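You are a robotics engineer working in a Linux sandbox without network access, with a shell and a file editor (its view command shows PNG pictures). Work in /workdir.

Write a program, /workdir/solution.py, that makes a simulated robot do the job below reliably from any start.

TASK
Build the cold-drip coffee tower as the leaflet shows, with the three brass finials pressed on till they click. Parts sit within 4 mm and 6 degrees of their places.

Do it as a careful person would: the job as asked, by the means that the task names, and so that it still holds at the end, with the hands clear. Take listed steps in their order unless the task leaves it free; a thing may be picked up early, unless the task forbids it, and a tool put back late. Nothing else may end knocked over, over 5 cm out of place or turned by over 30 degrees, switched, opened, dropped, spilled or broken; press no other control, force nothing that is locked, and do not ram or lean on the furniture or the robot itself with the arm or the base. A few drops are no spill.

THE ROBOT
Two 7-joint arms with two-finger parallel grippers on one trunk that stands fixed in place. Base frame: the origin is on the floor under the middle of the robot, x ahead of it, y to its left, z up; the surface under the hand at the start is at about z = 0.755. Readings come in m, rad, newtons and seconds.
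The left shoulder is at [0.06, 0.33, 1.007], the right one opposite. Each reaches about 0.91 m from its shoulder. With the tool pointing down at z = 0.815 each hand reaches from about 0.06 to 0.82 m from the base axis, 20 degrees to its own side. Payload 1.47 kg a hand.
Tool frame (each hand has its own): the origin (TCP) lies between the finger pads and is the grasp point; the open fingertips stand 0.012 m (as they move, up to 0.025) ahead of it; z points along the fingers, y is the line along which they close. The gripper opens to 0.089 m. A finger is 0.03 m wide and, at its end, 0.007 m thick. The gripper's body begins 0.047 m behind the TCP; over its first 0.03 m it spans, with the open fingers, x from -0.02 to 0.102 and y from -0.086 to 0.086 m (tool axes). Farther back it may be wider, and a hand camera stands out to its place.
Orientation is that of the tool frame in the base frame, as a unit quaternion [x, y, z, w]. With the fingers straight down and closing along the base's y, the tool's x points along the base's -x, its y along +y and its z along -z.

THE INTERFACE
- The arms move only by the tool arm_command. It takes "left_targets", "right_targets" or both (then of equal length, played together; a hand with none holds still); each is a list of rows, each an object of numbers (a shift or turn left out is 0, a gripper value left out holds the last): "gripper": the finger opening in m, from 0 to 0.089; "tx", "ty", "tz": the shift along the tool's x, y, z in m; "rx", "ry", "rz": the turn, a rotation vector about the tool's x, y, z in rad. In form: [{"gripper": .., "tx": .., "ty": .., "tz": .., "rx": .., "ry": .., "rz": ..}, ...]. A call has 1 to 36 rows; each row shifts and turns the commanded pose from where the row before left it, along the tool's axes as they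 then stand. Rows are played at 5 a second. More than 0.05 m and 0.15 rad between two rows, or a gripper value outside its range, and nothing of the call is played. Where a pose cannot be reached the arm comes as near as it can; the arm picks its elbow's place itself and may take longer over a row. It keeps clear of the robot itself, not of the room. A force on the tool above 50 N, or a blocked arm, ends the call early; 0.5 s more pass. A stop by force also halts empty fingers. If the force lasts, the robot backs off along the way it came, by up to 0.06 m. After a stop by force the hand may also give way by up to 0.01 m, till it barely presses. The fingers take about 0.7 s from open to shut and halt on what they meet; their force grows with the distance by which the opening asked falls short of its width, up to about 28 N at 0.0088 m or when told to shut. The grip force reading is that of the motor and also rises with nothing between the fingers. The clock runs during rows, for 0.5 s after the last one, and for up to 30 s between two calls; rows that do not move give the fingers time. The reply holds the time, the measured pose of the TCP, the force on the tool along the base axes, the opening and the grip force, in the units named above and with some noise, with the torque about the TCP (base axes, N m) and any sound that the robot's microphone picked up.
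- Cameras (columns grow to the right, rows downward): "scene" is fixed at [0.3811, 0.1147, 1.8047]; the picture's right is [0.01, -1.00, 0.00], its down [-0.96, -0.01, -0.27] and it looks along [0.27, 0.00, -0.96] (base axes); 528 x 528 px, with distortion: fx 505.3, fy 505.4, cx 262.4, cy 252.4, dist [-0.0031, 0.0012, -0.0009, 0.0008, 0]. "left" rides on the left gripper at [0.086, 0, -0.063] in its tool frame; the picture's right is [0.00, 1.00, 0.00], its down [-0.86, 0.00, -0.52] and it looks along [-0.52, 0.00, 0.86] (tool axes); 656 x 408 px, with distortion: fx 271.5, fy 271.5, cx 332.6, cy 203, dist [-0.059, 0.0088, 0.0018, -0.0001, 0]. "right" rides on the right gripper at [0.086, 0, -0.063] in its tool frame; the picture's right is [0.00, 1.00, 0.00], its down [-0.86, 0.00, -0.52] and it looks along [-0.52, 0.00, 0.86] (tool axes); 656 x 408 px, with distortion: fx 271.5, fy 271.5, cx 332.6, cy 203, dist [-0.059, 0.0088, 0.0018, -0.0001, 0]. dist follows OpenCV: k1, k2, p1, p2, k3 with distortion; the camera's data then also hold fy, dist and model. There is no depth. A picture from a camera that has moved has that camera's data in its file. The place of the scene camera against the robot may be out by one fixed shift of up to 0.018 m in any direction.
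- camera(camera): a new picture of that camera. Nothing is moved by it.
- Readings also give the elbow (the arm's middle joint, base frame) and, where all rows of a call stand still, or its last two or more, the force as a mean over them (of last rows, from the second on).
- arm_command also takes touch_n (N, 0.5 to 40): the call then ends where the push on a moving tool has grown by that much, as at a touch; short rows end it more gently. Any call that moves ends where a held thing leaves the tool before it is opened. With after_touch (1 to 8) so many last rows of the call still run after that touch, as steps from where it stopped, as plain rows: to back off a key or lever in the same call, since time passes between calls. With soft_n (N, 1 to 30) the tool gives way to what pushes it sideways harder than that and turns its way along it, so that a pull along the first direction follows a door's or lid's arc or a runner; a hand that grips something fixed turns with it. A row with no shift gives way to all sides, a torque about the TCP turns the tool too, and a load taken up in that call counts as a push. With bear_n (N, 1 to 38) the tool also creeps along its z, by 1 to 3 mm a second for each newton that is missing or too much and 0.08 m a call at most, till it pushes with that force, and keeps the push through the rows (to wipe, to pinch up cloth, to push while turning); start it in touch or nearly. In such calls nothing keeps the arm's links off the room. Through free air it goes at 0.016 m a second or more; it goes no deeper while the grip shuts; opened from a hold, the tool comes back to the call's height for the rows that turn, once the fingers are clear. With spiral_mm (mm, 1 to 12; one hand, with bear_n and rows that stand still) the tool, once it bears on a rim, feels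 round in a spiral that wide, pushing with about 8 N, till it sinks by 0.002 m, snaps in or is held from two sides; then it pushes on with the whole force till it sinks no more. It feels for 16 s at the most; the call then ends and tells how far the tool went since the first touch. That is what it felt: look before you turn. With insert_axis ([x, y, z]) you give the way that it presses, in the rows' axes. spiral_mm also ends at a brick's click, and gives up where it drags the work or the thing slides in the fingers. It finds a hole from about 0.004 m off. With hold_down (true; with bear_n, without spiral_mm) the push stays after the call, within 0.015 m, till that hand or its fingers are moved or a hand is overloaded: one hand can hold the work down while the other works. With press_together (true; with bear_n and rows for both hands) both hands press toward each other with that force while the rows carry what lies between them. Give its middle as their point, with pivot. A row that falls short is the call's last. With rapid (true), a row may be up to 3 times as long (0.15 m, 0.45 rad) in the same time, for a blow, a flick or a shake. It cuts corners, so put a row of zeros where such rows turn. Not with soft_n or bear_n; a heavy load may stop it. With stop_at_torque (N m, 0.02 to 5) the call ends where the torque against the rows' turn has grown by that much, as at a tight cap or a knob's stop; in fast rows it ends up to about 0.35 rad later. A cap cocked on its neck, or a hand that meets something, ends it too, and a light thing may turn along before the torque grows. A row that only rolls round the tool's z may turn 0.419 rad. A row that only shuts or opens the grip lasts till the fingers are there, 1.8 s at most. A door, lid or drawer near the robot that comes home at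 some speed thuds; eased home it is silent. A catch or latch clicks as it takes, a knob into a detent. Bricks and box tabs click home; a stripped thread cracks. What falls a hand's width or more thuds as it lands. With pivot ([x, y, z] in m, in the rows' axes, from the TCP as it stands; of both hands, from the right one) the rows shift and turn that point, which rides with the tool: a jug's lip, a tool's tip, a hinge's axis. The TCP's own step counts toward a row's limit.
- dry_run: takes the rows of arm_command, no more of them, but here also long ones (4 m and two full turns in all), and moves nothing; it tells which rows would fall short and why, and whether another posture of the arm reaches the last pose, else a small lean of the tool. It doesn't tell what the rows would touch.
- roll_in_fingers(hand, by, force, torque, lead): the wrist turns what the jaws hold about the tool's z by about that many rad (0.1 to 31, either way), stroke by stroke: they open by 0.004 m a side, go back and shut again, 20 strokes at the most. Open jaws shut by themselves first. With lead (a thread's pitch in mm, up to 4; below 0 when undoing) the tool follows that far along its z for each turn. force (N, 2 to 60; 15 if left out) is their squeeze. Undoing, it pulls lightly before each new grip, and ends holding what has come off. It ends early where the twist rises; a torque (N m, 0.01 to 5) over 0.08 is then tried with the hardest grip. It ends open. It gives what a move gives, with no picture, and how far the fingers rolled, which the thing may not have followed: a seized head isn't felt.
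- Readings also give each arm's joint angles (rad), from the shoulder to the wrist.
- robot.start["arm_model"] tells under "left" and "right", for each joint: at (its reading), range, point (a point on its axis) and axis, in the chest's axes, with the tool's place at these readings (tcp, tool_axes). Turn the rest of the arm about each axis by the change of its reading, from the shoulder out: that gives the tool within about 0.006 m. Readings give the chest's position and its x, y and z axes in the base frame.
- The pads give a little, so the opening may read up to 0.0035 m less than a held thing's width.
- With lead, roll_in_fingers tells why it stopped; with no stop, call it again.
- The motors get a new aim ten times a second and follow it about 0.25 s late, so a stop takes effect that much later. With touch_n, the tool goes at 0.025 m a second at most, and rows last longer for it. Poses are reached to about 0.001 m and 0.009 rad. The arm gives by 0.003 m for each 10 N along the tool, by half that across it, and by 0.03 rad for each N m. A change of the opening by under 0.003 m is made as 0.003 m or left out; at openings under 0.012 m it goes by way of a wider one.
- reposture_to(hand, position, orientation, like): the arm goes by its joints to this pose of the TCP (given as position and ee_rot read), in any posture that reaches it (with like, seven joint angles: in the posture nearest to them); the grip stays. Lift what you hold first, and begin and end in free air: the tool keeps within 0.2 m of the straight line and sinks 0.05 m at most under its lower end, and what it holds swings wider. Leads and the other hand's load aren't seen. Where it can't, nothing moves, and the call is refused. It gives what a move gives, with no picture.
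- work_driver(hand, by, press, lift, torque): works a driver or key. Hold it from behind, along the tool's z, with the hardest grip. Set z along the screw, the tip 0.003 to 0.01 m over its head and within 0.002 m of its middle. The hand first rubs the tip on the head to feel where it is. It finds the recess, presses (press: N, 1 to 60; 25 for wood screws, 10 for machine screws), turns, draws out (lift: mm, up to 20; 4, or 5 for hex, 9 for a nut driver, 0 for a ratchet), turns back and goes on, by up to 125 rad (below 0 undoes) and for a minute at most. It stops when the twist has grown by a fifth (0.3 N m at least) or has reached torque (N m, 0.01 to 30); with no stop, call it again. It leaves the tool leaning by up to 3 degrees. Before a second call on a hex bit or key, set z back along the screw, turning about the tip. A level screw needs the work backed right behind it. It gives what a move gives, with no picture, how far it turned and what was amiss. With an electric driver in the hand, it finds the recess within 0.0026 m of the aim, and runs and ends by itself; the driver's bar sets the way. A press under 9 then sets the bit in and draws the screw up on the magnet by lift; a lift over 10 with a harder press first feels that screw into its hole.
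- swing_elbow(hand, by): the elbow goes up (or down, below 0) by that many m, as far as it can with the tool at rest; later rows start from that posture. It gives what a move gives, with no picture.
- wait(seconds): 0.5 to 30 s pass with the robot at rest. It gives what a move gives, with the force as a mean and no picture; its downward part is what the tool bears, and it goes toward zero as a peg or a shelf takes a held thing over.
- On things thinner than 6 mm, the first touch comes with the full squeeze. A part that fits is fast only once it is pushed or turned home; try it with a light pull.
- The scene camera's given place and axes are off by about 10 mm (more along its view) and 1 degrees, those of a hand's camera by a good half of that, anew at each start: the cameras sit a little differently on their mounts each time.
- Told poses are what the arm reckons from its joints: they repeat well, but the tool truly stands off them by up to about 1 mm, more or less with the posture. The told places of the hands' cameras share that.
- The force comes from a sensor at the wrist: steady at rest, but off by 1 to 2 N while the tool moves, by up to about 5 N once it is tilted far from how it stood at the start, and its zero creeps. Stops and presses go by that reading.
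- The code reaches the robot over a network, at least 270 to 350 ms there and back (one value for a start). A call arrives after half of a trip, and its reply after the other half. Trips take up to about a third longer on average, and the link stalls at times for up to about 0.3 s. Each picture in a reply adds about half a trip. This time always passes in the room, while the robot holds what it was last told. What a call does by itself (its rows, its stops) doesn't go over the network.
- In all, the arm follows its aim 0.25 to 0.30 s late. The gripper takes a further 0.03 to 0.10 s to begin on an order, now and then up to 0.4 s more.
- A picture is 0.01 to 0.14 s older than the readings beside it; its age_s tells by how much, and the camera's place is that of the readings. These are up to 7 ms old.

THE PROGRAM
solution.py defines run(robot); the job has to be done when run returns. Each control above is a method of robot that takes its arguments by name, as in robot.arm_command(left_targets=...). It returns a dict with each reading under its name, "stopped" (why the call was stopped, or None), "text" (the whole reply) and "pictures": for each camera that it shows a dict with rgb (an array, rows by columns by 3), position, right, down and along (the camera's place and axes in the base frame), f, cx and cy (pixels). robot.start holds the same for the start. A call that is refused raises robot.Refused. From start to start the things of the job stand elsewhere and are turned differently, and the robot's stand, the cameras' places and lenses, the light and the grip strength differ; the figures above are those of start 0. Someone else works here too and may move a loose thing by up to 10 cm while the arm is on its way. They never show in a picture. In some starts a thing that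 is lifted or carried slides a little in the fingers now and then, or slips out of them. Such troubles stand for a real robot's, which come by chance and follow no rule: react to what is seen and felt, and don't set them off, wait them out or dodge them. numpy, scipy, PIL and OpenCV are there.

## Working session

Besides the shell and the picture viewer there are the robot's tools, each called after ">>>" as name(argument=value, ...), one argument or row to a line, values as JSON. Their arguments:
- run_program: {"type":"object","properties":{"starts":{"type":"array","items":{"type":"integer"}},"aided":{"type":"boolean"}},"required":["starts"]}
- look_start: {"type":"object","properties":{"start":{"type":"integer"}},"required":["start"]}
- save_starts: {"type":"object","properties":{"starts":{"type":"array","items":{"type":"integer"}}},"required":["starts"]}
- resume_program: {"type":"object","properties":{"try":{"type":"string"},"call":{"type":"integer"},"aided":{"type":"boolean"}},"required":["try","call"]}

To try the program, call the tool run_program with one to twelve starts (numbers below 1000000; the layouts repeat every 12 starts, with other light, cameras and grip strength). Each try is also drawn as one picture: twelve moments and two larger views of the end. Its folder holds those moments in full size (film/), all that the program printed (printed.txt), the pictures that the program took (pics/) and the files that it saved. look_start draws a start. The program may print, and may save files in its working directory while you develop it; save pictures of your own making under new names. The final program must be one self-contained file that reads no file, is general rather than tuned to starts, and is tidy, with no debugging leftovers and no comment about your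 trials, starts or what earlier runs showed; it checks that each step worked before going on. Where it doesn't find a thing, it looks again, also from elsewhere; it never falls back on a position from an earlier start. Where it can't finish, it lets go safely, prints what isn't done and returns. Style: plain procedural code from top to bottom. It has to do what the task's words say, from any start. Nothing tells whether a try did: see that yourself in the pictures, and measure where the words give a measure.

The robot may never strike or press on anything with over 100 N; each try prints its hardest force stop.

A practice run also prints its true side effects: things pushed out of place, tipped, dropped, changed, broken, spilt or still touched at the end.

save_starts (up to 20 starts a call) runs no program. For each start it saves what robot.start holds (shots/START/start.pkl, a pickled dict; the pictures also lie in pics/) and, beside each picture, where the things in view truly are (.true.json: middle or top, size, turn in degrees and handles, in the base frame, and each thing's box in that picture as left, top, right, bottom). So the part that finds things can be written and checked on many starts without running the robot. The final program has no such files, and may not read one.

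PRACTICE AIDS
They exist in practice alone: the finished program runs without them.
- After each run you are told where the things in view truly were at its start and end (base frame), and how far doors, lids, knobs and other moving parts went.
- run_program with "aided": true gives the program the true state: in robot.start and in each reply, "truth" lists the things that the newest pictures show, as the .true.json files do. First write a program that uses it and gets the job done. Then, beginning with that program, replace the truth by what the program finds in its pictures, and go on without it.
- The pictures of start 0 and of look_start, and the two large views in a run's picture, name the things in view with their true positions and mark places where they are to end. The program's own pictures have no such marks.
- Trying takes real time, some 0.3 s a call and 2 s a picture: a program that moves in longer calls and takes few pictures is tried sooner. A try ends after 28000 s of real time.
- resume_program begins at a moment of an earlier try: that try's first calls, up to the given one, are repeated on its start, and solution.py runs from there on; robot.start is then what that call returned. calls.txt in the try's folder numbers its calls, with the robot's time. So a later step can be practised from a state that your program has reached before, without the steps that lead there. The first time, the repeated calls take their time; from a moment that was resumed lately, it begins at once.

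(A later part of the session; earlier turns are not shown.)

>>> run_program(
  starts=[3,6,7,8,9,10,11,14,15,16,22,25],
  aided=true,
)

```text
start 3: the program ran to its end; ended at 568 s after 273 calls; force stops 0; side effects: none; picture: runs/007_start3/film.png
truly, at the start (base frame, m): tower base middle [0.611, -0.031, 0.775], turned -86.0 degrees; dark post middle [0.642, 0.373, 0.822], turned -96.0 degrees; pale post middle [0.685, 0.315, 0.818], turned -96.0 degrees; dark post middle [0.631, 0.268, 0.822], turned -96.0 degrees; pale post middle [0.675, 0.218, 0.818], turned -96.0 degrees; dark post middle [0.621, 0.179, 0.822], turned -96.0 degrees; pale post middle [0.665, 0.129, 0.818], turned -96.0 degrees; tower bracket middle [0.535, 0.33, 0.765], turned -96.0 degrees; tower bracket middle [0.546, 0.21, 0.765], turned -36.0 degrees; amber carafe middle [0.66, -0.25, 0.801], turned -90.0 degrees; coffee chamber middle [0.66, -0.34, 0.794], turned -90.0 degrees; ceramic filter middle [0.525, -0.255, 0.793], turned -90.0 degrees; drip nozzle middle [0.48, -0.302, 0.778], turned -70.0 degrees; water reservoir middle [0.66, -0.43, 0.803], turned -90.0 degrees; reservoir lid middle [0.525, -0.435, 0.773], turned -90.0 degrees; brass finial middle [0.582, -0.295, 0.773], turned -90.0 degrees
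truly, at the end (base frame, m): tower base middle [0.611, -0.031, 0.775], turned -86.0 degrees; dark post middle [0.583, -0.088, 0.841], turned -170.0 degrees; pale post middle [0.583, -0.088, 0.947], turned -90.0 degrees; dark post middle [0.575, 0.023, 0.841], turned -121.0 degrees; pale post middle [0.575, 0.023, 0.947], turned -117.0 degrees; dark post middle [0.675, -0.026, 0.841], turned -142.0 degrees; pale post middle [0.675, -0.026, 0.947], turned -59.0 degrees; tower bracket middle [0.604, -0.045, 0.986], turned 154.0 degrees; tower bracket middle [0.602, -0.017, 0.884], turned 34.0 degrees; amber carafe middle [0.611, -0.031, 0.82], turned -29.0 degrees; coffee chamber middle [0.612, -0.031, 0.911], turned -20.0 degrees; ceramic filter middle [0.612, -0.03, 0.926], turned 9.0 degrees; drip nozzle middle [0.48, -0.302, 0.778], turned -70.0 degrees; water reservoir middle [0.66, -0.43, 0.803], turned -90.0 degrees; reservoir lid middle [0.525, -0.435, 0.773], turned -90.0 degrees; brass finial middle [0.675, -0.026, 1.004], turned -14.0 degrees
: 0.0288
left_finger_force: 0.1
left_joint angles: [-0.044, -0.574, -0.276, 2.457, -0.024, 0.822, -0.295]
left_elbow: [-0.057, 0.3391, 1.2801]
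right_position: [0.5805, -0.3459, 0.8134]
right_ee_rot: [0.968, 0.244, 0.051, -0.014]
right_contact_force: [-0.7, 0.6, 0.0]
right_mean force: [-0.78, 0.47, 0.01]
right_moment: [-0.09, -0.11, 0.0]
right_width: 0.0086
right_finger_force: 0.1
right_joint angles: [0.178, 0.342, -0.227, 2.114, 0.225, 0.616, -0.707]
right_elbow: [0.2058, -0.316, 1.2661]
right joints allow a turn about the tool's z of: [4.363, -3.142]
chest position: [-0.0, 0.0, 1.007]
chest axes: [[1.0, 0.0, 0.0], [0.0, 1.0, 0.0], [0.0, 0.0, 1.0]]
   no truth
   no truth
   no truth
== 13 finial right cost 1.06 tilt 6 headings 28 34 [ 0.582 -0.345  0.76 ] [0.5747 0.0229 0.991 ]
 552.7 above     right [ 0.58   -0.3457  0.8587] err [-0.3  0.2 -0.3] [ 0.005 -0.    -0.001] F [-1.0, 0.3, 0.1] M [-0.04, -0.16, 0.0] w 0.0392 0.1 q [0.23, 0.26, -0.29, 2.09, 0.2, 0.73, -0.68] {}
   no truth
 557.3 down      right [ 0.581  -0.3458  0.7888] err [ 0.7  0.1 -0.2] [ 0.004  0.002 -0.001] F [-0.9, 0.3, 0.1] M [-0.05, -0.15, 0.01] w 0.0392 0.1 q [0.19, 0.4, -0.24, 2.12, 0.28, 0.56, -0.75] {}
   no truth
 559.5 shut      right [ 0.581  -0.3457  0.7889] err [ 0.7  0.2 -0.1] [ 0.004  0.002 -0.001] F [-0.8, 0.4, 0.2] M [-0.06, -0.13, 0.0] w 0.0086 0.0 q [0.19, 0.4, -0.24, 2.12, 0.28, 0.56, -0.75] {}
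 561.4 lifted    right [ 0.5805 -0.3459  0.8138]  F [-0.8, 0.5, 0.1] M [-0.07, -0.13, 0.0] w 0.0086 0.1 q [0.2, 0.34, -0.26, 2.11, 0.24, 0.62, -0.72] {}
   truth (array([ 93., 319., 231.]), 0)
LOST time: 561.4
left_position: [0.4505, 0.4508, 1.0498]
left_ee_rot: [0.976, 0.0, 0.217, 0.002]
left_contact_force: [0.0, 0.0, 0.1]
left_mean force: [-0.13, -0.07, 0.06]
left_moment: [0.0, 0.01, 0.02]
left_width: 0.0288
left_finger_force: 0.0
left_joint angles: [-0.044, -0.574, -0.276, 2.457, -0.024, 0.822, -0.295]
left_elbow: [-0.057, 0.3391, 1.2801]
right_position: [0.5805, -0.3459, 0.8138]
right_ee_rot: [0.968, 0.245, 0.051, -0.015]
right_contact_force: [-0.8, 0.5, 0.1]
right_mean force: [-0.97, 0.41, 0.08]
right_moment: [-0.07, -0.13, 0.0]
right_width: 0.0086
right_finger_force: 0.1
right_joint angles: [0.204, 0.344, -0.255, 2.114, 0.244, 0.62, -0.723]
right_elbow: [0.2059, -0.3131, 1.266]
right joints allow a turn about the tool's z of: [4.363, -3.142]
chest position: [-0.0, 0.0, 1.007]
chest axes: [[1.0, 0.0, 0.0], [0.0, 1.0, 0.0], [0.0, 0.0, 1.0]]
   no truth
   no truth
   no truth

start 6: the program ran to its end; ended at 646 s after 302 calls; force stops 0; side effects: none; picture: runs/007_start6/film.png
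truly, at the start (base frame, m): tower base middle [0.65, 0.102, 0.775], turned -100.0 degrees; dark post middle [0.673, 0.523, 0.822], turned -85.0 degrees; pale post middle [0.727, 0.475, 0.818], turned -85.0 degrees; dark post middle [0.683, 0.418, 0.822], turned -85.0 degrees; pale post middle [0.736, 0.378, 0.818], turned -85.0 degrees; dark post middle [0.691, 0.328, 0.822], turned -85.0 degrees; pale post middle [0.744, 0.288, 0.818], turned -85.0 degrees; tower bracket middle [0.577, 0.46, 0.765], turned -85.0 degrees; tower bracket middle [0.611, 0.344, 0.765], turned -25.0 degrees; amber carafe middle [0.717, -0.119, 0.801], turned -94.0 degrees; coffee chamber middle [0.711, -0.208, 0.794], turned -94.0 degrees; ceramic filter middle [0.582, -0.113, 0.793], turned -94.0 degrees; drip nozzle middle [0.534, -0.368, 0.775], turned -80.0 degrees; water reservoir middle [0.704, -0.298, 0.803], turned -94.0 degrees; reservoir lid middle [0.569, -0.293, 0.773], turned -94.0 degrees; brass finial middle [0.636, -0.158, 0.773], turned -94.0 degrees
truly, at the end (base frame, m): tower base middle [0.65, 0.102, 0.775], turned -100.0 degrees; dark post middle [0.608, 0.053, 0.841], turned -119.0 degrees; pale post middle [0.609, 0.053, 0.947], turned -124.0 degrees; dark post middle [0.628, 0.163, 0.841], turned -139.0 degrees; pale post middle [0.628, 0.163, 0.947], turned -104.0 degrees; dark post middle [0.713, 0.091, 0.841], turned -102.0 degrees; pale post middle [0.713, 0.091, 0.947], turned -122.0 degrees; tower bracket middle [0.666, 0.099, 0.986], turned -100.0 degrees; tower bracket middle [0.645, 0.117, 0.884], turned 19.0 degrees; amber carafe middle [0.651, 0.102, 0.82], turned -116.0 degrees; coffee chamber middle [0.65, 0.101, 0.911], turned -19.0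 degrees; ceramic filter middle [0.651, 0.102, 0.926], turned -61.0 degrees; drip nozzle middle [0.65, 0.101, 0.989], turned 21.0 degrees; water reservoir middle [0.65, 0.102, 1.039], turned -21.0 degrees; reservoir lid middle [0.649, 0.101, 1.088], turned -13.0 degrees; brass finial middle [0.713, 0.091, 1.004], turned -129.0 degrees
7 -0.2  0.1] [-0.002 -0.004  0.001] F [1.0, 0.5, -0.1] M [-0.09, 0.11, -0.02] w 0.0647 0.1 q [-1.83, -0.61, 2.24, 1.42, 0.53, 0.71, -0.09] {}
 598.2 up        right [0.6454 0.0988 1.1285] err [ 0.  -0.6  0.1] [-0.001 -0.004  0.001] F [1.0, 0.7, -0.3] M [-0.1, 0.08, -0.04] w 0.0647 0.1 q [-1.86, -0.61, 2.2, 1.23, 0.51, 0.9, -0.06] {}
   truth (array([0., 0., 0.]), 0)
== 17 lid right cost 0.56 tilt 36 headings -46 36 [ 0.569 -0.293  0.76 ] [0.65  0.102 1.076]
 606.5 above     right [ 0.5657 -0.2904  0.8727] err [-0.4 -0.3 -0.2] [ 0.001 -0.002 -0.001] F [0.7, -0.1, -0.6] M [-0.05, 0.06, -0.01] w 0.036 0.0 q [-1.53, -0.65, 1.76, 2.38, 0.21, 0.35, 0.98] {}
 611.1 down      right [ 0.566  -0.2907  0.8038] err [-0.1 -0.6  0.9] [ 0.001 -0.002 -0.001] F [0.8, 0.0, -0.6] M [-0.06, 0.06, -0.02] w 0.036 0.0 q [-1.74, -0.73, 2.02, 2.38, 0.28, 0.18, 1.01] {}
 613.0 shut      right [ 0.566  -0.2908  0.8038] err [-0.1 -0.7  0.9] [ 0.001 -0.002 -0.001] F [0.7, 0.1, -0.4] M [-0.08, 0.07, -0.03] w 0.0157 24.2 q [-1.74, -0.73, 2.02, 2.38, 0.28, 0.18, 1.01] {}
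 614.9 lifted    right [ 0.5657 -0.2902  0.8277]  F [0.2, 0.1, -1.1] M [-0.1, 0.0, 0.0] w 0.0157 24.4 q [-1.67, -0.7, 1.93, 2.38, 0.26, 0.24, 0.99] {}
   truth (array([-1.,  0., 24.]), 0)
 625.4 hover     right [0.647  0.1    1.1375] err [0.3 0.4 0.6] [ 0.002 -0.003  0.003] F [0.9, 0.4, -0.2] M [-0.1, 0.07, -0.01] w 0.0157 24.6 q [-1.95, -0.58, 2.28, 1.2, 0.59, 0.94, -0.28] {}
   truth (array([ 0.,  0., 18.]), 0)
   in hand [ 0.5 -0.8  0.3] 0
 628.8 touch     right [0.6465 0.0986 1.1183] err [-0.2 -1.  -0.6] [-0.001  0.001  0.003] F [0.8, 0.6, 0.5] M [-0.1, 0.03, -0.02] w 0.0157 24.4 q [-1.94, -0.56, 2.31, 1.28, 0.57, 0.86, -0.29] {'stopped': 'stopped in row 8 ('}
   truth (array([-1., -1., -1.]), 0)
 630.8 open      right [0.6466 0.0986 1.1183] err [-0.1 -1.  -0.6] [0.001 0.001 0.003] F [0.9, 0.6, -0.2] M [-0.08, 0.06, -0.01] w 0.0249 0.0 q [-1.94, -0.56, 2.31, 1.28, 0.57, 0.86, -0.29] {}
 632.6 up        right [0.6462 0.0993 1.1508] err [-0.4  0.4 -0.5] [-0.001  0.001  0.003] F [0.9, 0.6, -0.2] M [-0.1, 0.06, -0.03] w 0.0249 0.0 q [-1.97, -0.57, 2.3, 1.16, 0.57, 0.96, -0.26] {}
   truth (array([-1., -1., -1.]), 0)
 634.8 park      left  [0.4502 0.4497 1.05  ]  F [0.1, 0.1, -0.1] M [-0.01, 0.03, 0.03] w 0.0281 0.1 q [-0.34, -0.55, -0.02, 2.46, 0.18, 0.83, -0.45] {}
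 645.8 park      right [ 0.45   -0.4506  1.05  ]  F [0.6, 0.3, -0.5] M [-0.09, 0.05, -0.02] w 0.0249 0.0 q [-0.34, -0.55, -0.02, 2.45, 0.18, 0.84, -0.46] {}

start 7: the program ran to its end; ended at 647 s after 294 calls; force stops 0; side effects: none; picture: runs/007_start7/film.png
truly, at the start (base frame, m): tower base middle [0.589, -0.027, 0.775], turned -82.0 degrees; dark post middle [0.634, 0.373, 0.822], turned -90.0 degrees; pale post middle [0.684, 0.321, 0.818], turned -90.0 degrees; dark post middle [0.635, 0.268, 0.822], turned -90.0 degrees; pale post middle [0.685, 0.223, 0.818], turned -90.0 degrees; dark post middle [0.636, 0.178, 0.822], turned -90.0 degrees; pale post middle [0.685, 0.133, 0.818], turned -90.0 degrees; tower bracket middle [0.533, 0.318, 0.765], turned -90.0 degrees; tower bracket middle [0.558, 0.2, 0.765], turned -30.0 degrees; amber carafe middle [0.67, -0.254, 0.801], turned -91.0 degrees; coffee chamber middle [0.669, -0.344, 0.794], turned -91.0 degrees; ceramic filter middle [0.535, -0.257, 0.793], turned -91.0 degrees; drip nozzle middle [0.417, -0.395, 0.775], turned -124.0 degrees; water reservoir middle [0.667, -0.434, 0.803], turned -91.0 degrees; reservoir lid middle [0.532, -0.437, 0.773], turned -91.0 degrees; brass finial middle [0.591, -0.298, 0.773], turned -91.0 degrees
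truly, at the end (base frame, m): tower base middle [0.589, -0.027, 0.775], turned -82.0 degrees; dark post middle [0.565, -0.087, 0.841], turned 167.0 degrees; pale post middle [0.565, -0.087, 0.947], turned -127.0 degrees; dark post middle [0.549, 0.023, 0.841], turned -115.0 degrees; pale post middle [0.549, 0.023, 0.947], turned -111.0 degrees; dark post middle [0.652, -0.018, 0.841], turned -96.0 degrees; pale post middle [0.652, -0.018, 0.947], turned -133.0 degrees; tower bracket middle [0.605, -0.025, 0.986], turned -82.0 degrees; tower bracket middle [0.58, -0.015, 0.884], turned 38.0 degrees; amber carafe middle [0.589, -0.026, 0.82], turned -107.0 degrees; coffee chamber middle [0.589, -0.028, 0.911], turned -19.0 degrees; ceramic filter middle [0.589, -0.028, 0.926], turned 20.0 degrees; drip nozzle middle [0.588, -0.027, 0.989], turned -15.0 degrees; water reservoir middle [0.589, -0.027, 1.039], turned -32.0 degrees; reservoir lid middle [0.589, -0.026, 1.088], turned 22.0 degrees; brass finial middle [0.652, -0.018, 1.004], turned -137.0 degrees
rr [ 0.1 -0.3 -0.2] [-0.001  0.004  0.001] F [0.1, -0.6, 0.2] M [0.09, 0.02, 0.03] w 0.0652 0.1 q [0.18, 0.3, 0.42, 1.49, -0.14, 1.17, 0.09] {}
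 601.6 up        right [ 0.5872 -0.028   1.1255] err [-0.8 -0.2 -0.3] [-0.001  0.003  0.001] F [0.1, -0.5, 0.4] M [0.07, 0.01, 0.02] w 0.0652 0.0 q [0.21, 0.33, 0.42, 1.25, -0.15, 1.38, 0.08] {}
   truth (array([ 0., -1.,  0.]), 0)
== 17 lid right cost 0.16 tilt 18 headings -83 30 [ 0.532 -0.437  0.76 ] [ 0.589 -0.027  1.076]
 611.0 above     right [ 0.5313 -0.4346  0.8725] err [-0.4 -0.   0.5] [-0.     0.002  0.   ] F [0.2, -1.2, 0.4] M [0.19, 0.03, -0.01] w 0.0364 0.0 q [-0.23, 0.13, 0.12, 2.21, -0.46, 0.78, 1.66] {}
 615.8 down      right [ 0.5314 -0.4347  0.8016] err [-0.3 -0.1 -0.4] [-0.     0.002  0.   ] F [-0.4, -0.2, 0.1] M [0.03, -0.07, 0.03] w 0.0364 0.0 q [-0.21, 0.28, 0.08, 2.24, -0.58, 0.62, 1.79] {}
 618.1 shut      right [ 0.5316 -0.4347  0.8019] err [-0.1 -0.1 -0.1] [-0.     0.002  0.   ] F [-0.2, -0.3, 0.3] M [0.05, -0.03, 0.02] w 0.016 22.0 q [-0.21, 0.28, 0.08, 2.24, -0.58, 0.62, 1.79] {}
 620.0 lifted    right [ 0.5315 -0.4343  0.8274]  F [-0.2, -0.3, -0.2] M [0.05, -0.03, 0.0] w 0.016 22.3 q [-0.22, 0.22, 0.09, 2.23, -0.54, 0.68, 1.74] {}
   truth (array([ 0.,  0., 25.]), 0)
 632.0 hover     right [ 0.5874 -0.028   1.1354] err [ 0.5  0.2 -0.6] [0.001 0.    0.004] F [-0.2, -0.7, -0.3] M [0.09, -0.04, 0.04] w 0.016 22.3 q [0.1, 0.24, 0.5, 1.39, -0.14, 1.23, 0.08] {}
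   truth (array([ 0.,  0., 17.]), 0)
   in hand [-0.3 -0.3 -0.5] 0
 635.3 touch     right [ 0.5871 -0.0277  1.1166] err [ 0.2  0.5 -1.4] [0.001 0.    0.004] F [0.4, -0.6, 0.6] M [0.11, 0.01, 0.04] w 0.016 22.7 q [0.1, 0.23, 0.5, 1.46, -0.13, 1.17, 0.08] {'stopped': 'stopped in row 8 ('}
   truth (array([ 0.,  1., -1.]), 0)
 637.4 open      right [ 0.5871 -0.0276  1.1165] err [ 0.2  0.6 -1.5] [0.001 0.    0.004] F [0.1, -0.5, 0.0] M [0.07, 0.0, 0.04] w 0.0248 0.0 q [0.1, 0.23, 0.5, 1.46, -0.13, 1.17, 0.08] {}
 639.2 up        right [ 0.5871 -0.0279  1.1496] err [ 0.  -0.1  0. ] [0.001 0.    0.004] F [0.1, -0.5, 0.2] M [0.07, 0.0, 0.03] w 0.0248 0.0 q [0.11, 0.25, 0.5, 1.34, -0.14, 1.27, 0.09] {}
   truth (array([ 0.,  1., -1.]), 0)
 641.5 park      left  [0.4499 0.45   1.0496]  F [0.6, 1.2, 0.7] M [-0.17, 0.14, -0.06] w 0.0288 0.1 q [-0.51, -0.56, 0.12, 2.45, 0.31, 0.86, -0.55] {}
 646.8 park      right [ 0.4508 -0.4502  1.0507]  F [-0.2, -0.2, 0.0] M [0.03, -0.05, 0.01] w 0.0248 0.0 q [-0.21, -0.55, -0.13, 2.45, 0.09, 0.83, -0.38] {}

start 8: the program ran to its end; ended at 654 s after 297 calls; force stops 0; side effects: none; picture: runs/007_start8/film.png
truly, at the start (base frame, m): tower base middle [0.576, 0.093, 0.775], turned -90.0 degrees; dark post middle [0.644, 0.515, 0.822], turned -97.0 degrees; pale post middle [0.686, 0.457, 0.818], turned -97.0 degrees; dark post middle [0.631, 0.411, 0.822], turned -97.0 degrees; pale post middle [0.673, 0.36, 0.818], turned -97.0 degrees; dark post middle [0.619, 0.322, 0.822], turned -97.0 degrees; pale post middle [0.662, 0.271, 0.818], turned -97.0 degrees; tower bracket middle [0.536, 0.475, 0.765], turned -97.0 degrees; tower bracket middle [0.545, 0.355, 0.765], turned -37.0 degrees; amber carafe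 middle [0.66, -0.1, 0.801], turned -90.0 degrees; coffee chamber middle [0.66, -0.19, 0.794], turned -90.0 degrees; ceramic filter middle [0.525, -0.105, 0.793], turned -90.0 degrees; drip nozzle middle [0.451, -0.282, 0.775], turned 38.0 degrees; water reservoir middle [0.66, -0.28, 0.803], turned -90.0 degrees; reservoir lid middle [0.525, -0.285, 0.773], turned -90.0 degrees; brass finial middle [0.582, -0.145, 0.773], turned -90.0 degrees
truly, at the end (base frame, m): tower base middle [0.577, 0.093, 0.775], turned -90.0 degrees; dark post middle [0.544, 0.038, 0.841], turned -176.0 degrees; pale post middle [0.545, 0.038, 0.947], turned -140.0 degrees; dark post middle [0.545, 0.149, 0.841], turned -135.0 degrees; pale post middle [0.545, 0.15, 0.947], turned -121.0 degrees; dark post middle [0.641, 0.093, 0.841], turned -120.0 degrees; pale post middle [0.641, 0.093, 0.947], turned -115.0 degrees; tower bracket middle [0.592, 0.093, 0.986], turned -90.0 degrees; tower bracket middle [0.568, 0.079, 0.884], turned 150.0 degrees; amber carafe middle [0.577, 0.093, 0.82], turned -101.0 degrees; coffee chamber middle [0.577, 0.093, 0.911], turned -14.0 degrees; ceramic filter middle [0.576, 0.093, 0.926], turned 13.0 degrees; drip nozzle middle [0.577, 0.093, 0.989], turned 142.0 degrees; water reservoir middle [0.577, 0.093, 1.039], turned -105.0 degrees; reservoir lid middle [0.577, 0.093, 1.088], turned 4.0 degrees; brass finial middle [0.641, 0.093, 1.004], turned -127.0 degrees
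32 0.0907 1.0591] err [-0.2 -0.1 -0.6] [ 0.002  0.001 -0.001] F [-0.3, 0.1, 0.5] M [-0.04, 0.0, -0.03] w 0.0653 0.1 q [0.13, 0.4, 0.69, 1.5, -0.34, 0.92, 0.19] {}
 609.4 up        right [0.5729 0.0902 1.1265] err [-0.4 -0.5 -0.6] [ 0.002  0.001 -0.001] F [0.0, -0.2, 0.5] M [-0.01, 0.04, -0.01] w 0.0653 0.1 q [0.18, 0.41, 0.69, 1.29, -0.32, 1.12, 0.17] {}
   truth (array([1., 0., 0.]), 0)
== 17 lid right cost 0.30 tilt 30 headings -54 39 [ 0.525 -0.285  0.76 ] [0.576 0.093 1.076]
 618.4 above     right [ 0.5228 -0.2829  0.8727] err [-0.6 -0.2 -0.2] [0.001 0.001 0.003] F [0.2, 0.3, 1.0] M [0.0, 0.01, -0.01] w 0.036 0.1 q [-0.4, 0.06, 0.66, 2.35, -0.84, 0.74, 1.86] {}
 623.0 down      right [ 0.5231 -0.2824  0.8032] err [-0.3  0.3  0.3] [0.001 0.001 0.003] F [0.3, 0.1, 1.0] M [0.01, 0.02, -0.01] w 0.036 0.1 q [-0.4, 0.28, 0.66, 2.34, -1.15, 0.72, 2.13] {}
 625.3 shut      right [ 0.523  -0.2825  0.8031] err [-0.4  0.2  0.2] [0.001 0.001 0.003] F [0.2, -0.1, 0.8] M [0.03, 0.0, 0.0] w 0.016 23.4 q [-0.4, 0.28, 0.66, 2.34, -1.15, 0.72, 2.13] {}
 627.2 lifted    right [ 0.5232 -0.2827  0.8276]  F [0.0, 0.0, 0.2] M [-0.01, -0.04, 0.01] w 0.016 23.6 q [-0.42, 0.2, 0.69, 2.35, -1.05, 0.72, 2.04] {}
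   truth (array([ 0., -1., 25.]), 0)
 638.4 hover     right [0.5745 0.0906 1.1368] err [ 0.7 -0.6 -0.1] [-0.002  0.005  0.001] F [-0.2, -0.4, 0.3] M [0.01, 0.02, -0.01] w 0.016 23.7 q [-0.01, 0.36, 0.88, 1.42, -0.39, 0.96, 0.21] {}
   truth (array([ 1., -1., 18.]), 0)
   in hand [-0.1 -0.7  0.3] 0
 641.7 touch     right [0.5742 0.0916 1.1178] err [ 0.4  0.4 -1.1] [-0.002  0.005  0.001] F [0.0, -0.1, 1.1] M [-0.02, 0.05, -0.01] w 0.016 23.5 q [-0.02, 0.36, 0.87, 1.48, -0.39, 0.91, 0.22] {'stopped': 'stopped in row 8 ('}
   truth (array([ 1.,  0., -1.]), 0)
 643.7 open      right [0.5742 0.0917 1.1178] err [ 0.4  0.5 -1.1] [-0.002  0.005  0.001] F [0.0, -0.1, 0.6] M [-0.02, 0.05, -0.01] w 0.0248 0.0 q [-0.02, 0.36, 0.87, 1.48, -0.39, 0.91, 0.22] {}
 645.6 up        right [0.5741 0.0916 1.1506] err [-0.   0.1 -0.2] [-0.002  0.004  0.001] F [0.0, -0.3, 0.4] M [0.0, 0.05, -0.01] w 0.0248 0.0 q [0.01, 0.37, 0.87, 1.38, -0.38, 1.0, 0.21] {}
   truth (array([ 1.,  0., -1.]), 0)
 647.9 park      left  [0.4499 0.4498 1.0498]  F [-0.1, 0.0, 1.0] M [-0.04, 0.08, -0.03] w 0.0281 0.0 q [-0.56, -0.56, 0.16, 2.45, 0.33, 0.87, -0.57] {}
 653.6 park      right [ 0.4497 -0.4505  1.0502]  F [-0.2, -0.3, 0.6] M [0.02, 0.0, 0.01] w 0.0248 0.1 q [-0.44, -0.55, 0.06, 2.45, 0.26, 0.85, -0.51] {}

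start 9: the program ran to its end; ended at 638 s after 302 calls; force stops 0; side effects: none; picture: runs/007_start9/film.png
truly, at the start (base frame, m): tower base middle [0.611, 0.088, 0.775], turned -88.0 degrees; dark post middle [0.638, 0.515, 0.822], turned -90.0 degrees; pale post middle [0.687, 0.463, 0.818], turned -90.0 degrees; dark post middle [0.638, 0.41, 0.822], turned -90.0 degrees; pale post middle [0.687, 0.365, 0.818], turned -90.0 degrees; dark post middle [0.638, 0.32, 0.822], turned -90.0 degrees; pale post middle [0.687, 0.275, 0.818], turned -90.0 degrees; tower bracket middle [0.536, 0.461, 0.765], turned -90.0 degrees; tower bracket middle [0.56, 0.343, 0.765], turned -30.0 degrees; amber carafe middle [0.66, -0.1, 0.801], turned -90.0 degrees; coffee chamber middle [0.66, -0.19, 0.794], turned -90.0 degrees; ceramic filter middle [0.525, -0.105, 0.793], turned -90.0 degrees; drip nozzle middle [0.433, -0.262, 0.775], turned 18.0 degrees; water reservoir middle [0.66, -0.28, 0.803], turned -90.0 degrees; reservoir lid middle [0.525, -0.285, 0.773], turned -90.0 degrees; brass finial middle [0.582, -0.145, 0.773], turned -90.0 degrees
truly, at the end (base frame, m): tower base middle [0.611, 0.088, 0.775], turned -88.0 degrees; dark post middle [0.581, 0.031, 0.841], turned -165.0 degrees; pale post middle [0.581, 0.031, 0.947], turned -132.0 degrees; dark post middle [0.577, 0.143, 0.841], turned -128.0 degrees; pale post middle [0.577, 0.143, 0.947], turned -113.0 degrees; dark post middle [0.675, 0.091, 0.841], turned -90.0 degrees; pale post middle [0.675, 0.091, 0.947], turned -106.0 degrees; tower bracket middle [0.627, 0.089, 0.986], turned -88.0 degrees; tower bracket middle [0.602, 0.102, 0.884], turned 33.0 degrees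; amber carafe middle [0.612, 0.088, 0.82], turned -104.0 degrees; coffee chamber middle [0.611, 0.089, 0.911], turned -16.0 degrees; ceramic filter middle [0.611, 0.088, 0.926], turned -59.0 degrees; drip nozzle middle [0.611, 0.088, 0.989], turned 110.0 degrees; water reservoir middle [0.611, 0.088, 1.039], turned -8.0 degrees; reservoir lid middle [0.611, 0.087, 1.088], turned 2.0 degrees; brass finial middle [0.675, 0.091, 1.004], turned -127.0 degrees
.0614] err [0.2 0.2 1.3] [-0.005 -0.    -0.002] F [-0.8, 1.0, 0.7] M [-0.15, -0.07, -0.1] w 0.0647 0.0 q [-1.75, -0.52, 2.18, 1.5, 0.6, 0.84, -0.34] {}
 590.3 up        right [0.6071 0.0854 1.1294] err [-0.4  0.1  0. ] [-0.004  0.002 -0.002] F [-0.6, 1.0, 0.9] M [-0.15, -0.04, -0.09] w 0.0647 0.1 q [-1.79, -0.52, 2.14, 1.31, 0.57, 1.03, -0.29] {}
   truth (array([0., 0., 0.]), 0)
== 17 lid right cost 0.36 tilt 30 headings -54 37 [ 0.525 -0.285  0.76 ] [0.611 0.088 1.076]
 598.8 above     right [ 0.5229 -0.2824  0.873 ] err [-0.5  0.3  0.1] [-0.     0.002 -0.   ] F [0.0, 0.0, 0.4] M [0.04, 0.0, 0.0] w 0.0355 0.0 q [-1.37, -0.61, 1.63, 2.41, 0.22, 0.53, 1.09] {}
 603.5 down      right [ 0.5237 -0.2834  0.8029] err [ 0.3 -0.7 -0. ] [-0.     0.002 -0.   ] F [0.0, 0.1, 0.3] M [0.03, 0.0, -0.01] w 0.0355 0.0 q [-1.62, -0.67, 1.94, 2.43, 0.3, 0.35, 1.11] {}
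 605.5 shut      right [ 0.5237 -0.2833  0.803 ] err [ 0.3 -0.6  0.1] [-0.     0.002 -0.   ] F [0.1, 0.2, 0.6] M [0.05, 0.0, 0.0] w 0.016 25.8 q [-1.62, -0.67, 1.94, 2.43, 0.3, 0.35, 1.11] {}
 607.4 lifted    right [ 0.5224 -0.2825  0.8277]  F [-0.1, -0.3, 0.1] M [0.08, -0.01, 0.0] w 0.016 25.1 q [-1.52, -0.64, 1.82, 2.43, 0.27, 0.41, 1.11] {}
   truth (array([-2.,  1., 24.]), 0)
 618.1 hover     right [0.6095 0.0855 1.137 ] err [ 0.8 -0.8  0.1] [0.001 0.004 0.002] F [-0.6, 0.9, 0.7] M [-0.14, -0.04, -0.09] w 0.016 25.4 q [-1.83, -0.51, 2.19, 1.28, 0.55, 1.04, -0.28] {}
   truth (array([ 0., -1., 18.]), 0)
   in hand [-0.2  0.  -0. ] 0
 621.2 touch     right [0.6092 0.0863 1.1179] err [ 0.5  0.  -1. ] [0.    0.006 0.004] F [-0.5, 0.9, 1.8] M [-0.11, -0.07, -0.09] w 0.016 25.8 q [-1.82, -0.49, 2.21, 1.35, 0.53, 0.98, -0.28] {'stopped': 'stopped in row 8 ('}
   truth (array([ 0., -1., -1.]), 0)
 623.1 open      right [0.6092 0.0863 1.1179] err [ 0.5  0.  -1. ] [0.001 0.004 0.002] F [-0.9, 0.9, 1.1] M [-0.15, -0.06, -0.09] w 0.025 0.0 q [-1.82, -0.49, 2.22, 1.35, 0.53, 0.98, -0.28] {}
 625.0 up        right [0.6089 0.086  1.1506] err [-0.2 -0.3 -0.3] [0.001 0.004 0.002] F [-0.9, 0.8, 0.8] M [-0.13, -0.07, -0.09] w 0.025 0.1 q [-1.86, -0.51, 2.2, 1.23, 0.54, 1.08, -0.26] {}
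   truth (array([ 0., -1., -1.]), 0)
 627.1 park      left  [0.4498 0.4502 1.0499]  F [0.0, 0.4, 0.9] M [-0.05, 0.03, -0.03] w 0.0281 0.1 q [-0.51, -0.56, 0.12, 2.45, 0.31, 0.86, -0.56] {}
 637.3 park      right [ 0.4496 -0.4496  1.0493]  F [-0.4, 0.8, 0.8] M [-0.09, -0.02, -0.05] w 0.025 0.1 q [-0.33, -0.56, -0.03, 2.46, 0.18, 0.83, -0.45] {}

start 10: the program ran to its end; ended at 564 s after 269 calls; force stops 0; side effects: none; picture: runs/007_start10/film.png
truly, at the start (base frame, m): tower base middle [0.667, 0.132, 0.775], turned -87.0 degrees; dark post middle [0.68, 0.571, 0.822], turned -88.0 degrees; pale post middle [0.731, 0.521, 0.818], turned -88.0 degrees; dark post middle [0.684, 0.466, 0.822], turned -88.0 degrees; pale post middle [0.735, 0.423, 0.818], turned -88.0 degrees; dark post middle [0.688, 0.376, 0.822], turned -88.0 degrees; pale post middle [0.739, 0.333, 0.818], turned -88.0 degrees; tower bracket middle [0.58, 0.512, 0.765], turned -88.0 degrees; tower bracket middle [0.609, 0.395, 0.765], turned -28.0 degrees; amber carafe middle [0.719, -0.063, 0.801], turned -91.0 degrees; coffee chamber middle [0.717, -0.153, 0.794], turned -91.0 degrees; ceramic filter middle [0.584, -0.066, 0.793], turned -91.0 degrees; drip nozzle middle [0.499, -0.127, 0.775], turned -155.0 degrees; water reservoir middle [0.715, -0.243, 0.803], turned -91.0 degrees; reservoir lid middle [0.58, -0.246, 0.773], turned -91.0 degrees; brass finial middle [0.64, -0.107, 0.773], turned -91.0 degrees
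truly, at the end (base frame, m): tower base middle [0.667, 0.132, 0.775], turned -87.0 degrees; dark post middle [0.638, 0.075, 0.841], turned -112.0 degrees; pale post middle [0.638, 0.075, 0.947], turned -117.0 degrees; dark post middle [0.633, 0.186, 0.841], turned -134.0 degrees; pale post middle [0.633, 0.186, 0.947], turned -109.0 degrees; dark post middle [0.732, 0.135, 0.841], turned -79.0 degrees; pale post middle [0.731, 0.135, 0.947], turned -144.0 degrees; tower bracket middle [0.683, 0.132, 0.986], turned -87.0 degrees; tower bracket middle [0.66, 0.118, 0.884], turned 153.0 degrees; amber carafe middle [0.668, 0.133, 0.82], turned -36.0 degrees; coffee chamber middle [0.667, 0.133, 0.911], turned -19.0 degrees; ceramic filter middle [0.667, 0.133, 0.926], turned -51.0 degrees; drip nozzle middle [0.499, -0.127, 0.775], turned -155.0 degrees; water reservoir middle [0.715, -0.243, 0.803], turned -91.0 degrees; reservoir lid middle [0.58, -0.246, 0.773], turned -91.0 degrees; brass finial middle [0.731, 0.135, 1.004], turned -30.0 degrees
, 1.1, 0.46] {'hardest press of base, trunk or arm so far': '58 N', 'stops so far': 2}
 533.3 press     right [0.6354 0.0732 1.0238] err [0.4 0.8 1.1] [-0.006  0.013  0.005] F [0.6, -0.6, 10.0] M [-0.04, 0.09, 0.01] w 0.0189 24.4 q [-0.14, 0.82, 1.21, 1.34, -0.95, 1.09, 0.46] {'hardest press of base, trunk or arm so far': '58 N', 'stops so far': 2}
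 534.9 press     right [0.6356 0.0734 1.0237] err [0.6 1.  1. ] [-0.003  0.016  0.005] F [0.1, -0.7, 13.4] M [-0.06, 0.1, 0.01] w 0.0189 24.0 q [-0.14, 0.82, 1.21, 1.34, -0.95, 1.08, 0.46] {'hardest press of base, trunk or arm so far': '58 N', 'stops so far': 2}
 536.5 press     right [0.636  0.0742 1.0236] err [1.  1.8 0.9] [-0.004  0.02   0.004] F [-0.2, -1.1, 17.7] M [-0.07, 0.08, 0.0] w 0.0189 24.6 q [-0.14, 0.82, 1.21, 1.34, -0.95, 1.08, 0.47] {'hardest press of base, trunk or arm so far': '58 N', 'stops so far': 2}
 538.2 press     right [0.6362 0.0744 1.0234] err [1.2 2.  0.7] [-0.004  0.026  0.004] F [-0.4, -1.2, 21.6] M [-0.06, 0.05, 0.01] w 0.0189 23.7 q [-0.15, 0.81, 1.21, 1.35, -0.95, 1.07, 0.47] {'hardest press of base, trunk or arm so far': '58 N', 'stops so far': 2}
 539.9 press     right [0.6364 0.0742 1.0191] err [ 1.4  1.8 -3.6] [-0.004  0.026  0.006] F [0.2, -1.6, 22.0] M [-0.08, 0.03, 0.01] w 0.0189 24.2 q [-0.15, 0.82, 1.21, 1.36, -0.96, 1.06, 0.48] {'heard': 'snap', 'hardest press of base, trunk or arm so far': '58 N', 'stops so far': 2}
3.491]
chest position: [-0.0003, -0.0, 1.007]
chest axes: [[1.0, 0.0, 0.0005], [0.0, 1.0, 0.0001], [-0.0005, -0.0001, 1.0]]
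heard: snap
hardest press of base, trunk or arm so far: 58 N
stops so far: 2
   truth (array([93.5, 61.9,  0. ]), 0)
 542.3 eased     right [0.6357 0.0729 1.0223] err [ 0.7  0.5 -0.4] [-0.006 -0.     0.005] F [0.9, 0.7, -1.6] M [-0.08, 0.11, 0.01] w 0.0189 23.9 q [-0.13, 0.81, 1.2, 1.33, -0.93, 1.1, 0.45] {'hardest press of base, trunk or arm so far': '58 N', 'stops so far': 2}
 543.7 open      right [0.6358 0.0729 1.0235] err [0.8 0.5 0.8] [-0.006 -0.     0.005] F [0.6, 0.4, 0.4] M [-0.06, 0.09, 0.0] w 0.0281 0.0 q [-0.13, 0.81, 1.2, 1.32, -0.93, 1.1, 0.45] {'hardest press of base, trunk or arm so far': '58 N', 'stops so far': 2}
 545.5 up        right [0.6359 0.073  1.0663] err [0.3 0.7 0.4] [-0.006 -0.     0.004] F [0.7, 0.4, 0.3] M [-0.06, 0.1, 0.0] w 0.0281 0.0 q [-0.08, 0.78, 1.2, 1.21, -0.88, 1.19, 0.4] {'hardest press of base, trunk or arm so far': '58 N', 'stops so far': 2}
   truth (array([93.5, 60.9,  0. ]), 0)
lying nozzle

start 11: the program ran to its end; ended at 662 s after 305 calls; force stops 0; side effects: none; picture: runs/007_start11/film.png
truly, at the start (base frame, m): tower base middle [0.603, 0.109, 0.775], turned -93.0 degrees; dark post middle [0.623, 0.519, 0.822], turned -86.0 degrees; pale post middle [0.676, 0.471, 0.818], turned -86.0 degrees; dark post middle [0.631, 0.414, 0.822], turned -86.0 degrees; pale post middle [0.684, 0.373, 0.818], turned -86.0 degrees; dark post middle [0.638, 0.324, 0.822], turned -86.0 degrees; pale post middle [0.691, 0.283, 0.818], turned -86.0 degrees; tower bracket middle [0.526, 0.457, 0.765], turned -86.0 degrees; tower bracket middle [0.559, 0.341, 0.765], turned -26.0 degrees; amber carafe middle [0.66, -0.1, 0.801], turned -90.0 degrees; coffee chamber middle [0.66, -0.19, 0.794],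 turned -90.0 degrees; ceramic filter middle [0.525, -0.105, 0.793], turned -90.0 degrees; drip nozzle middle [0.638, -0.351, 0.775], turned 52.0 degrees; water reservoir middle [0.66, -0.28, 0.803], turned -90.0 degrees; reservoir lid middle [0.525, -0.285, 0.773], turned -90.0 degrees; brass finial middle [0.582, -0.145, 0.773], turned -90.0 degrees
truly, at the end (base frame, m): tower base middle [0.603, 0.109, 0.775], turned -93.0 degrees; dark post middle [0.568, 0.055, 0.841], turned -112.0 degrees; pale post middle [0.568, 0.055, 0.947], turned -129.0 degrees; dark post middle [0.574, 0.166, 0.841], turned -122.0 degrees; pale post middle [0.574, 0.166, 0.947], turned -108.0 degrees; dark post middle [0.667, 0.105, 0.841], turned -105.0 degrees; pale post middle [0.667, 0.105, 0.947], turned -102.0 degrees; tower bracket middle [0.595, 0.095, 0.986], turned 147.0 degrees; tower bracket middle [0.596, 0.123, 0.884], turned 26.0 degrees; amber carafe middle [0.604, 0.109, 0.82], turned -104.0 degrees; coffee chamber middle [0.604, 0.108, 0.911], turned -14.0 degrees; ceramic filter middle [0.604, 0.108, 0.926], turned -47.0 degrees; drip nozzle middle [0.604, 0.109, 0.989], turned 33.0 degrees; water reservoir middle [0.603, 0.109, 1.039], turned -6.0 degrees; reservoir lid middle [0.602, 0.109, 1.088], turned 3.0 degrees; brass finial middle [0.667, 0.105, 1.005], turned -132.0 degrees
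059 1.1289] err [-0.1 -0.8 -0.1] [ 0.001  0.002 -0.   ] F [1.1, 0.0, 0.0] M [-0.01, 0.14, 0.06] w 0.0648 0.1 q [-0.0, 0.55, 1.01, 1.27, -0.61, 1.05, 0.3] {'stops so far': 1}
   truth (array([1., 0., 0.]), 0)
== 17 lid right cost 0.41 tilt 30 headings -54 39 [ 0.525 -0.285  0.76 ] [0.603 0.109 1.076]
 621.0 above     right [ 0.5224 -0.2828  0.8731] err [-1.  -0.1  0.2] [-0.003 -0.003  0.001] F [-0.2, -0.3, -0.4] M [0.02, -0.04, 0.03] w 0.0356 0.0 q [-1.42, -0.35, 1.66, 2.4, -0.28, 0.54, 1.46] {'stops so far': 1}
 625.9 down      right [ 0.523  -0.2836  0.8031] err [-0.4 -0.9  0.2] [-0.003 -0.003  0.001] F [-0.2, -0.5, -0.7] M [0.02, -0.06, 0.05] w 0.0356 0.1 q [-1.74, -0.5, 2.0, 2.44, -0.16, 0.34, 1.44] {'stops so far': 1}
 628.2 shut      right [ 0.523  -0.2836  0.803 ] err [-0.4 -0.9  0.1] [-0.003 -0.003  0.001] F [-0.2, -0.6, -0.7] M [0.03, -0.06, 0.05] w 0.016 26.1 q [-1.74, -0.5, 2.0, 2.44, -0.16, 0.34, 1.44] {'stops so far': 1}
 630.1 lifted    right [ 0.523  -0.284   0.8275]  F [0.3, -0.8, -1.0] M [0.06, 0.02, 0.03] w 0.016 26.0 q [-1.64, -0.45, 1.89, 2.43, -0.19, 0.4, 1.44] {'stops so far': 1}
   truth (array([-1., -1., 25.]), 0)
 641.0 hover     right [0.6013 0.1079 1.1368] err [ 0.5  0.7 -0.1] [-0.001 -0.002  0.004] F [1.0, 0.4, -0.4] M [-0.05, 0.13, 0.04] w 0.016 25.4 q [-0.04, 0.64, 1.16, 1.21, -0.76, 1.14, 0.35] {'stops so far': 1}
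   truth (array([-1.,  0., 18.]), 0)
   in hand [-0.5 -1.1  0.2] 0
 644.3 touch     right [0.6006 0.1079 1.1178] err [-0.2  0.7 -1.1] [0.001 0.    0.003] F [1.2, 0.9, 1.2] M [-0.08, 0.08, 0.01] w 0.016 25.6 q [-0.08, 0.65, 1.19, 1.28, -0.78, 1.09, 0.38] {'stopped': 'stopped in row 8 (', 'stops so far': 1}
   truth (array([-1.,  0., -1.]), 0)
 646.3 open      right [0.6006 0.1079 1.1178] err [-0.2  0.7 -1.1] [0.001 0.    0.003] F [0.6, 0.5, 0.6] M [-0.1, 0.11, 0.01] w 0.0248 0.1 q [-0.08, 0.65, 1.19, 1.28, -0.78, 1.09, 0.38] {'stops so far': 1}
 648.3 up        right [0.5999 0.107  1.1503] err [-0.8 -0.7 -0.5] [0.001 0.    0.002] F [0.5, 0.3, 0.0] M [-0.04, 0.07, 0.01] w 0.0248 0.1 q [-0.02, 0.65, 1.18, 1.16, -0.76, 1.18, 0.34] {'stops so far': 1}
   truth (array([-1.,  0., -1.]), 0)
 650.5 park      left  [0.4503 0.4498 1.051 ]  F [0.2, -0.1, -0.2] M [0.0, 0.01, 0.0] w 0.0281 0.1 q [-0.57, -0.56, 0.17, 2.44, 0.34, 0.87, -0.58] {'stops so far': 1}
 661.4 park      right [ 0.45   -0.4501  1.0504]  F [0.6, -0.2, -0.2] M [0.02, 0.07, 0.02] w 0.0248 0.0 q [-0.33, -0.55, -0.03, 2.45, 0.18, 0.84, -0.45] {'stops so far': 1}

start 14: the program ran to its end; ended at 632 s after 299 calls; force stops 0; side effects: none; picture: runs/007_start14/film.png
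truly, at the start (base frame, m): tower base middle [0.606, 0.007, 0.775], turned -91.0 degrees; dark post middle [0.641, 0.439, 0.822], turned -93.0 degrees; pale post middle [0.687, 0.384, 0.818], turned -93.0 degrees; dark post middle [0.635, 0.334, 0.822], turned -93.0 degrees; pale post middle [0.681, 0.287, 0.818], turned -93.0 degrees; dark post middle [0.629, 0.244, 0.822], turned -93.0 degrees; pale post middle [0.676, 0.197, 0.818], turned -93.0 degrees; tower bracket middle [0.536, 0.391, 0.765], turned -93.0 degrees; tower bracket middle [0.553, 0.272, 0.765], turned -33.0 degrees; amber carafe middle [0.66, -0.2, 0.801], turned -90.0 degrees; coffee chamber middle [0.66, -0.29, 0.794], turned -90.0 degrees; ceramic filter middle [0.525, -0.205, 0.793], turned -90.0 degrees; drip nozzle middle [0.432, -0.247, 0.775], turned 96.0 degrees; water reservoir middle [0.66, -0.38, 0.803], turned -90.0 degrees; reservoir lid middle [0.525, -0.385, 0.773], turned -90.0 degrees; brass finial middle [0.582, -0.245, 0.773], turned -90.0 degrees
truly, at the end (base frame, m): tower base middle [0.606, 0.007, 0.775], turned -91.0 degrees; dark post middle [0.573, -0.048, 0.841], turned -103.0 degrees; pale post middle [0.573, -0.049, 0.947], turned -134.0 degrees; dark post middle [0.576, 0.063, 0.841], turned -131.0 degrees; pale post middle [0.575, 0.063, 0.947], turned -116.0 degrees; dark post middle [0.671, 0.006, 0.841], turned -92.0 degrees; pale post middle [0.671, 0.006, 0.947], turned -69.0 degrees; tower bracket middle [0.598, -0.007, 0.986], turned 149.0 degrees; tower bracket middle [0.599, 0.021, 0.884], turned 29.0 degrees; amber carafe middle [0.607, 0.007, 0.82], turned -108.0 degrees; coffee chamber middle [0.606, 0.006, 0.911], turned -22.0 degrees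; ceramic filter middle [0.605, 0.006, 0.926], turned 17.0 degrees; drip nozzle middle [0.606, 0.006, 0.989], turned -175.0 degrees; reservoir lid middle [0.605, 0.007, 1.088], turned 8.0 degrees; brass finial middle [0.671, 0.006, 1.005], turned -138.0 degrees; brass finial middle [0.575, 0.063, 1.004], turned -37.0 degrees
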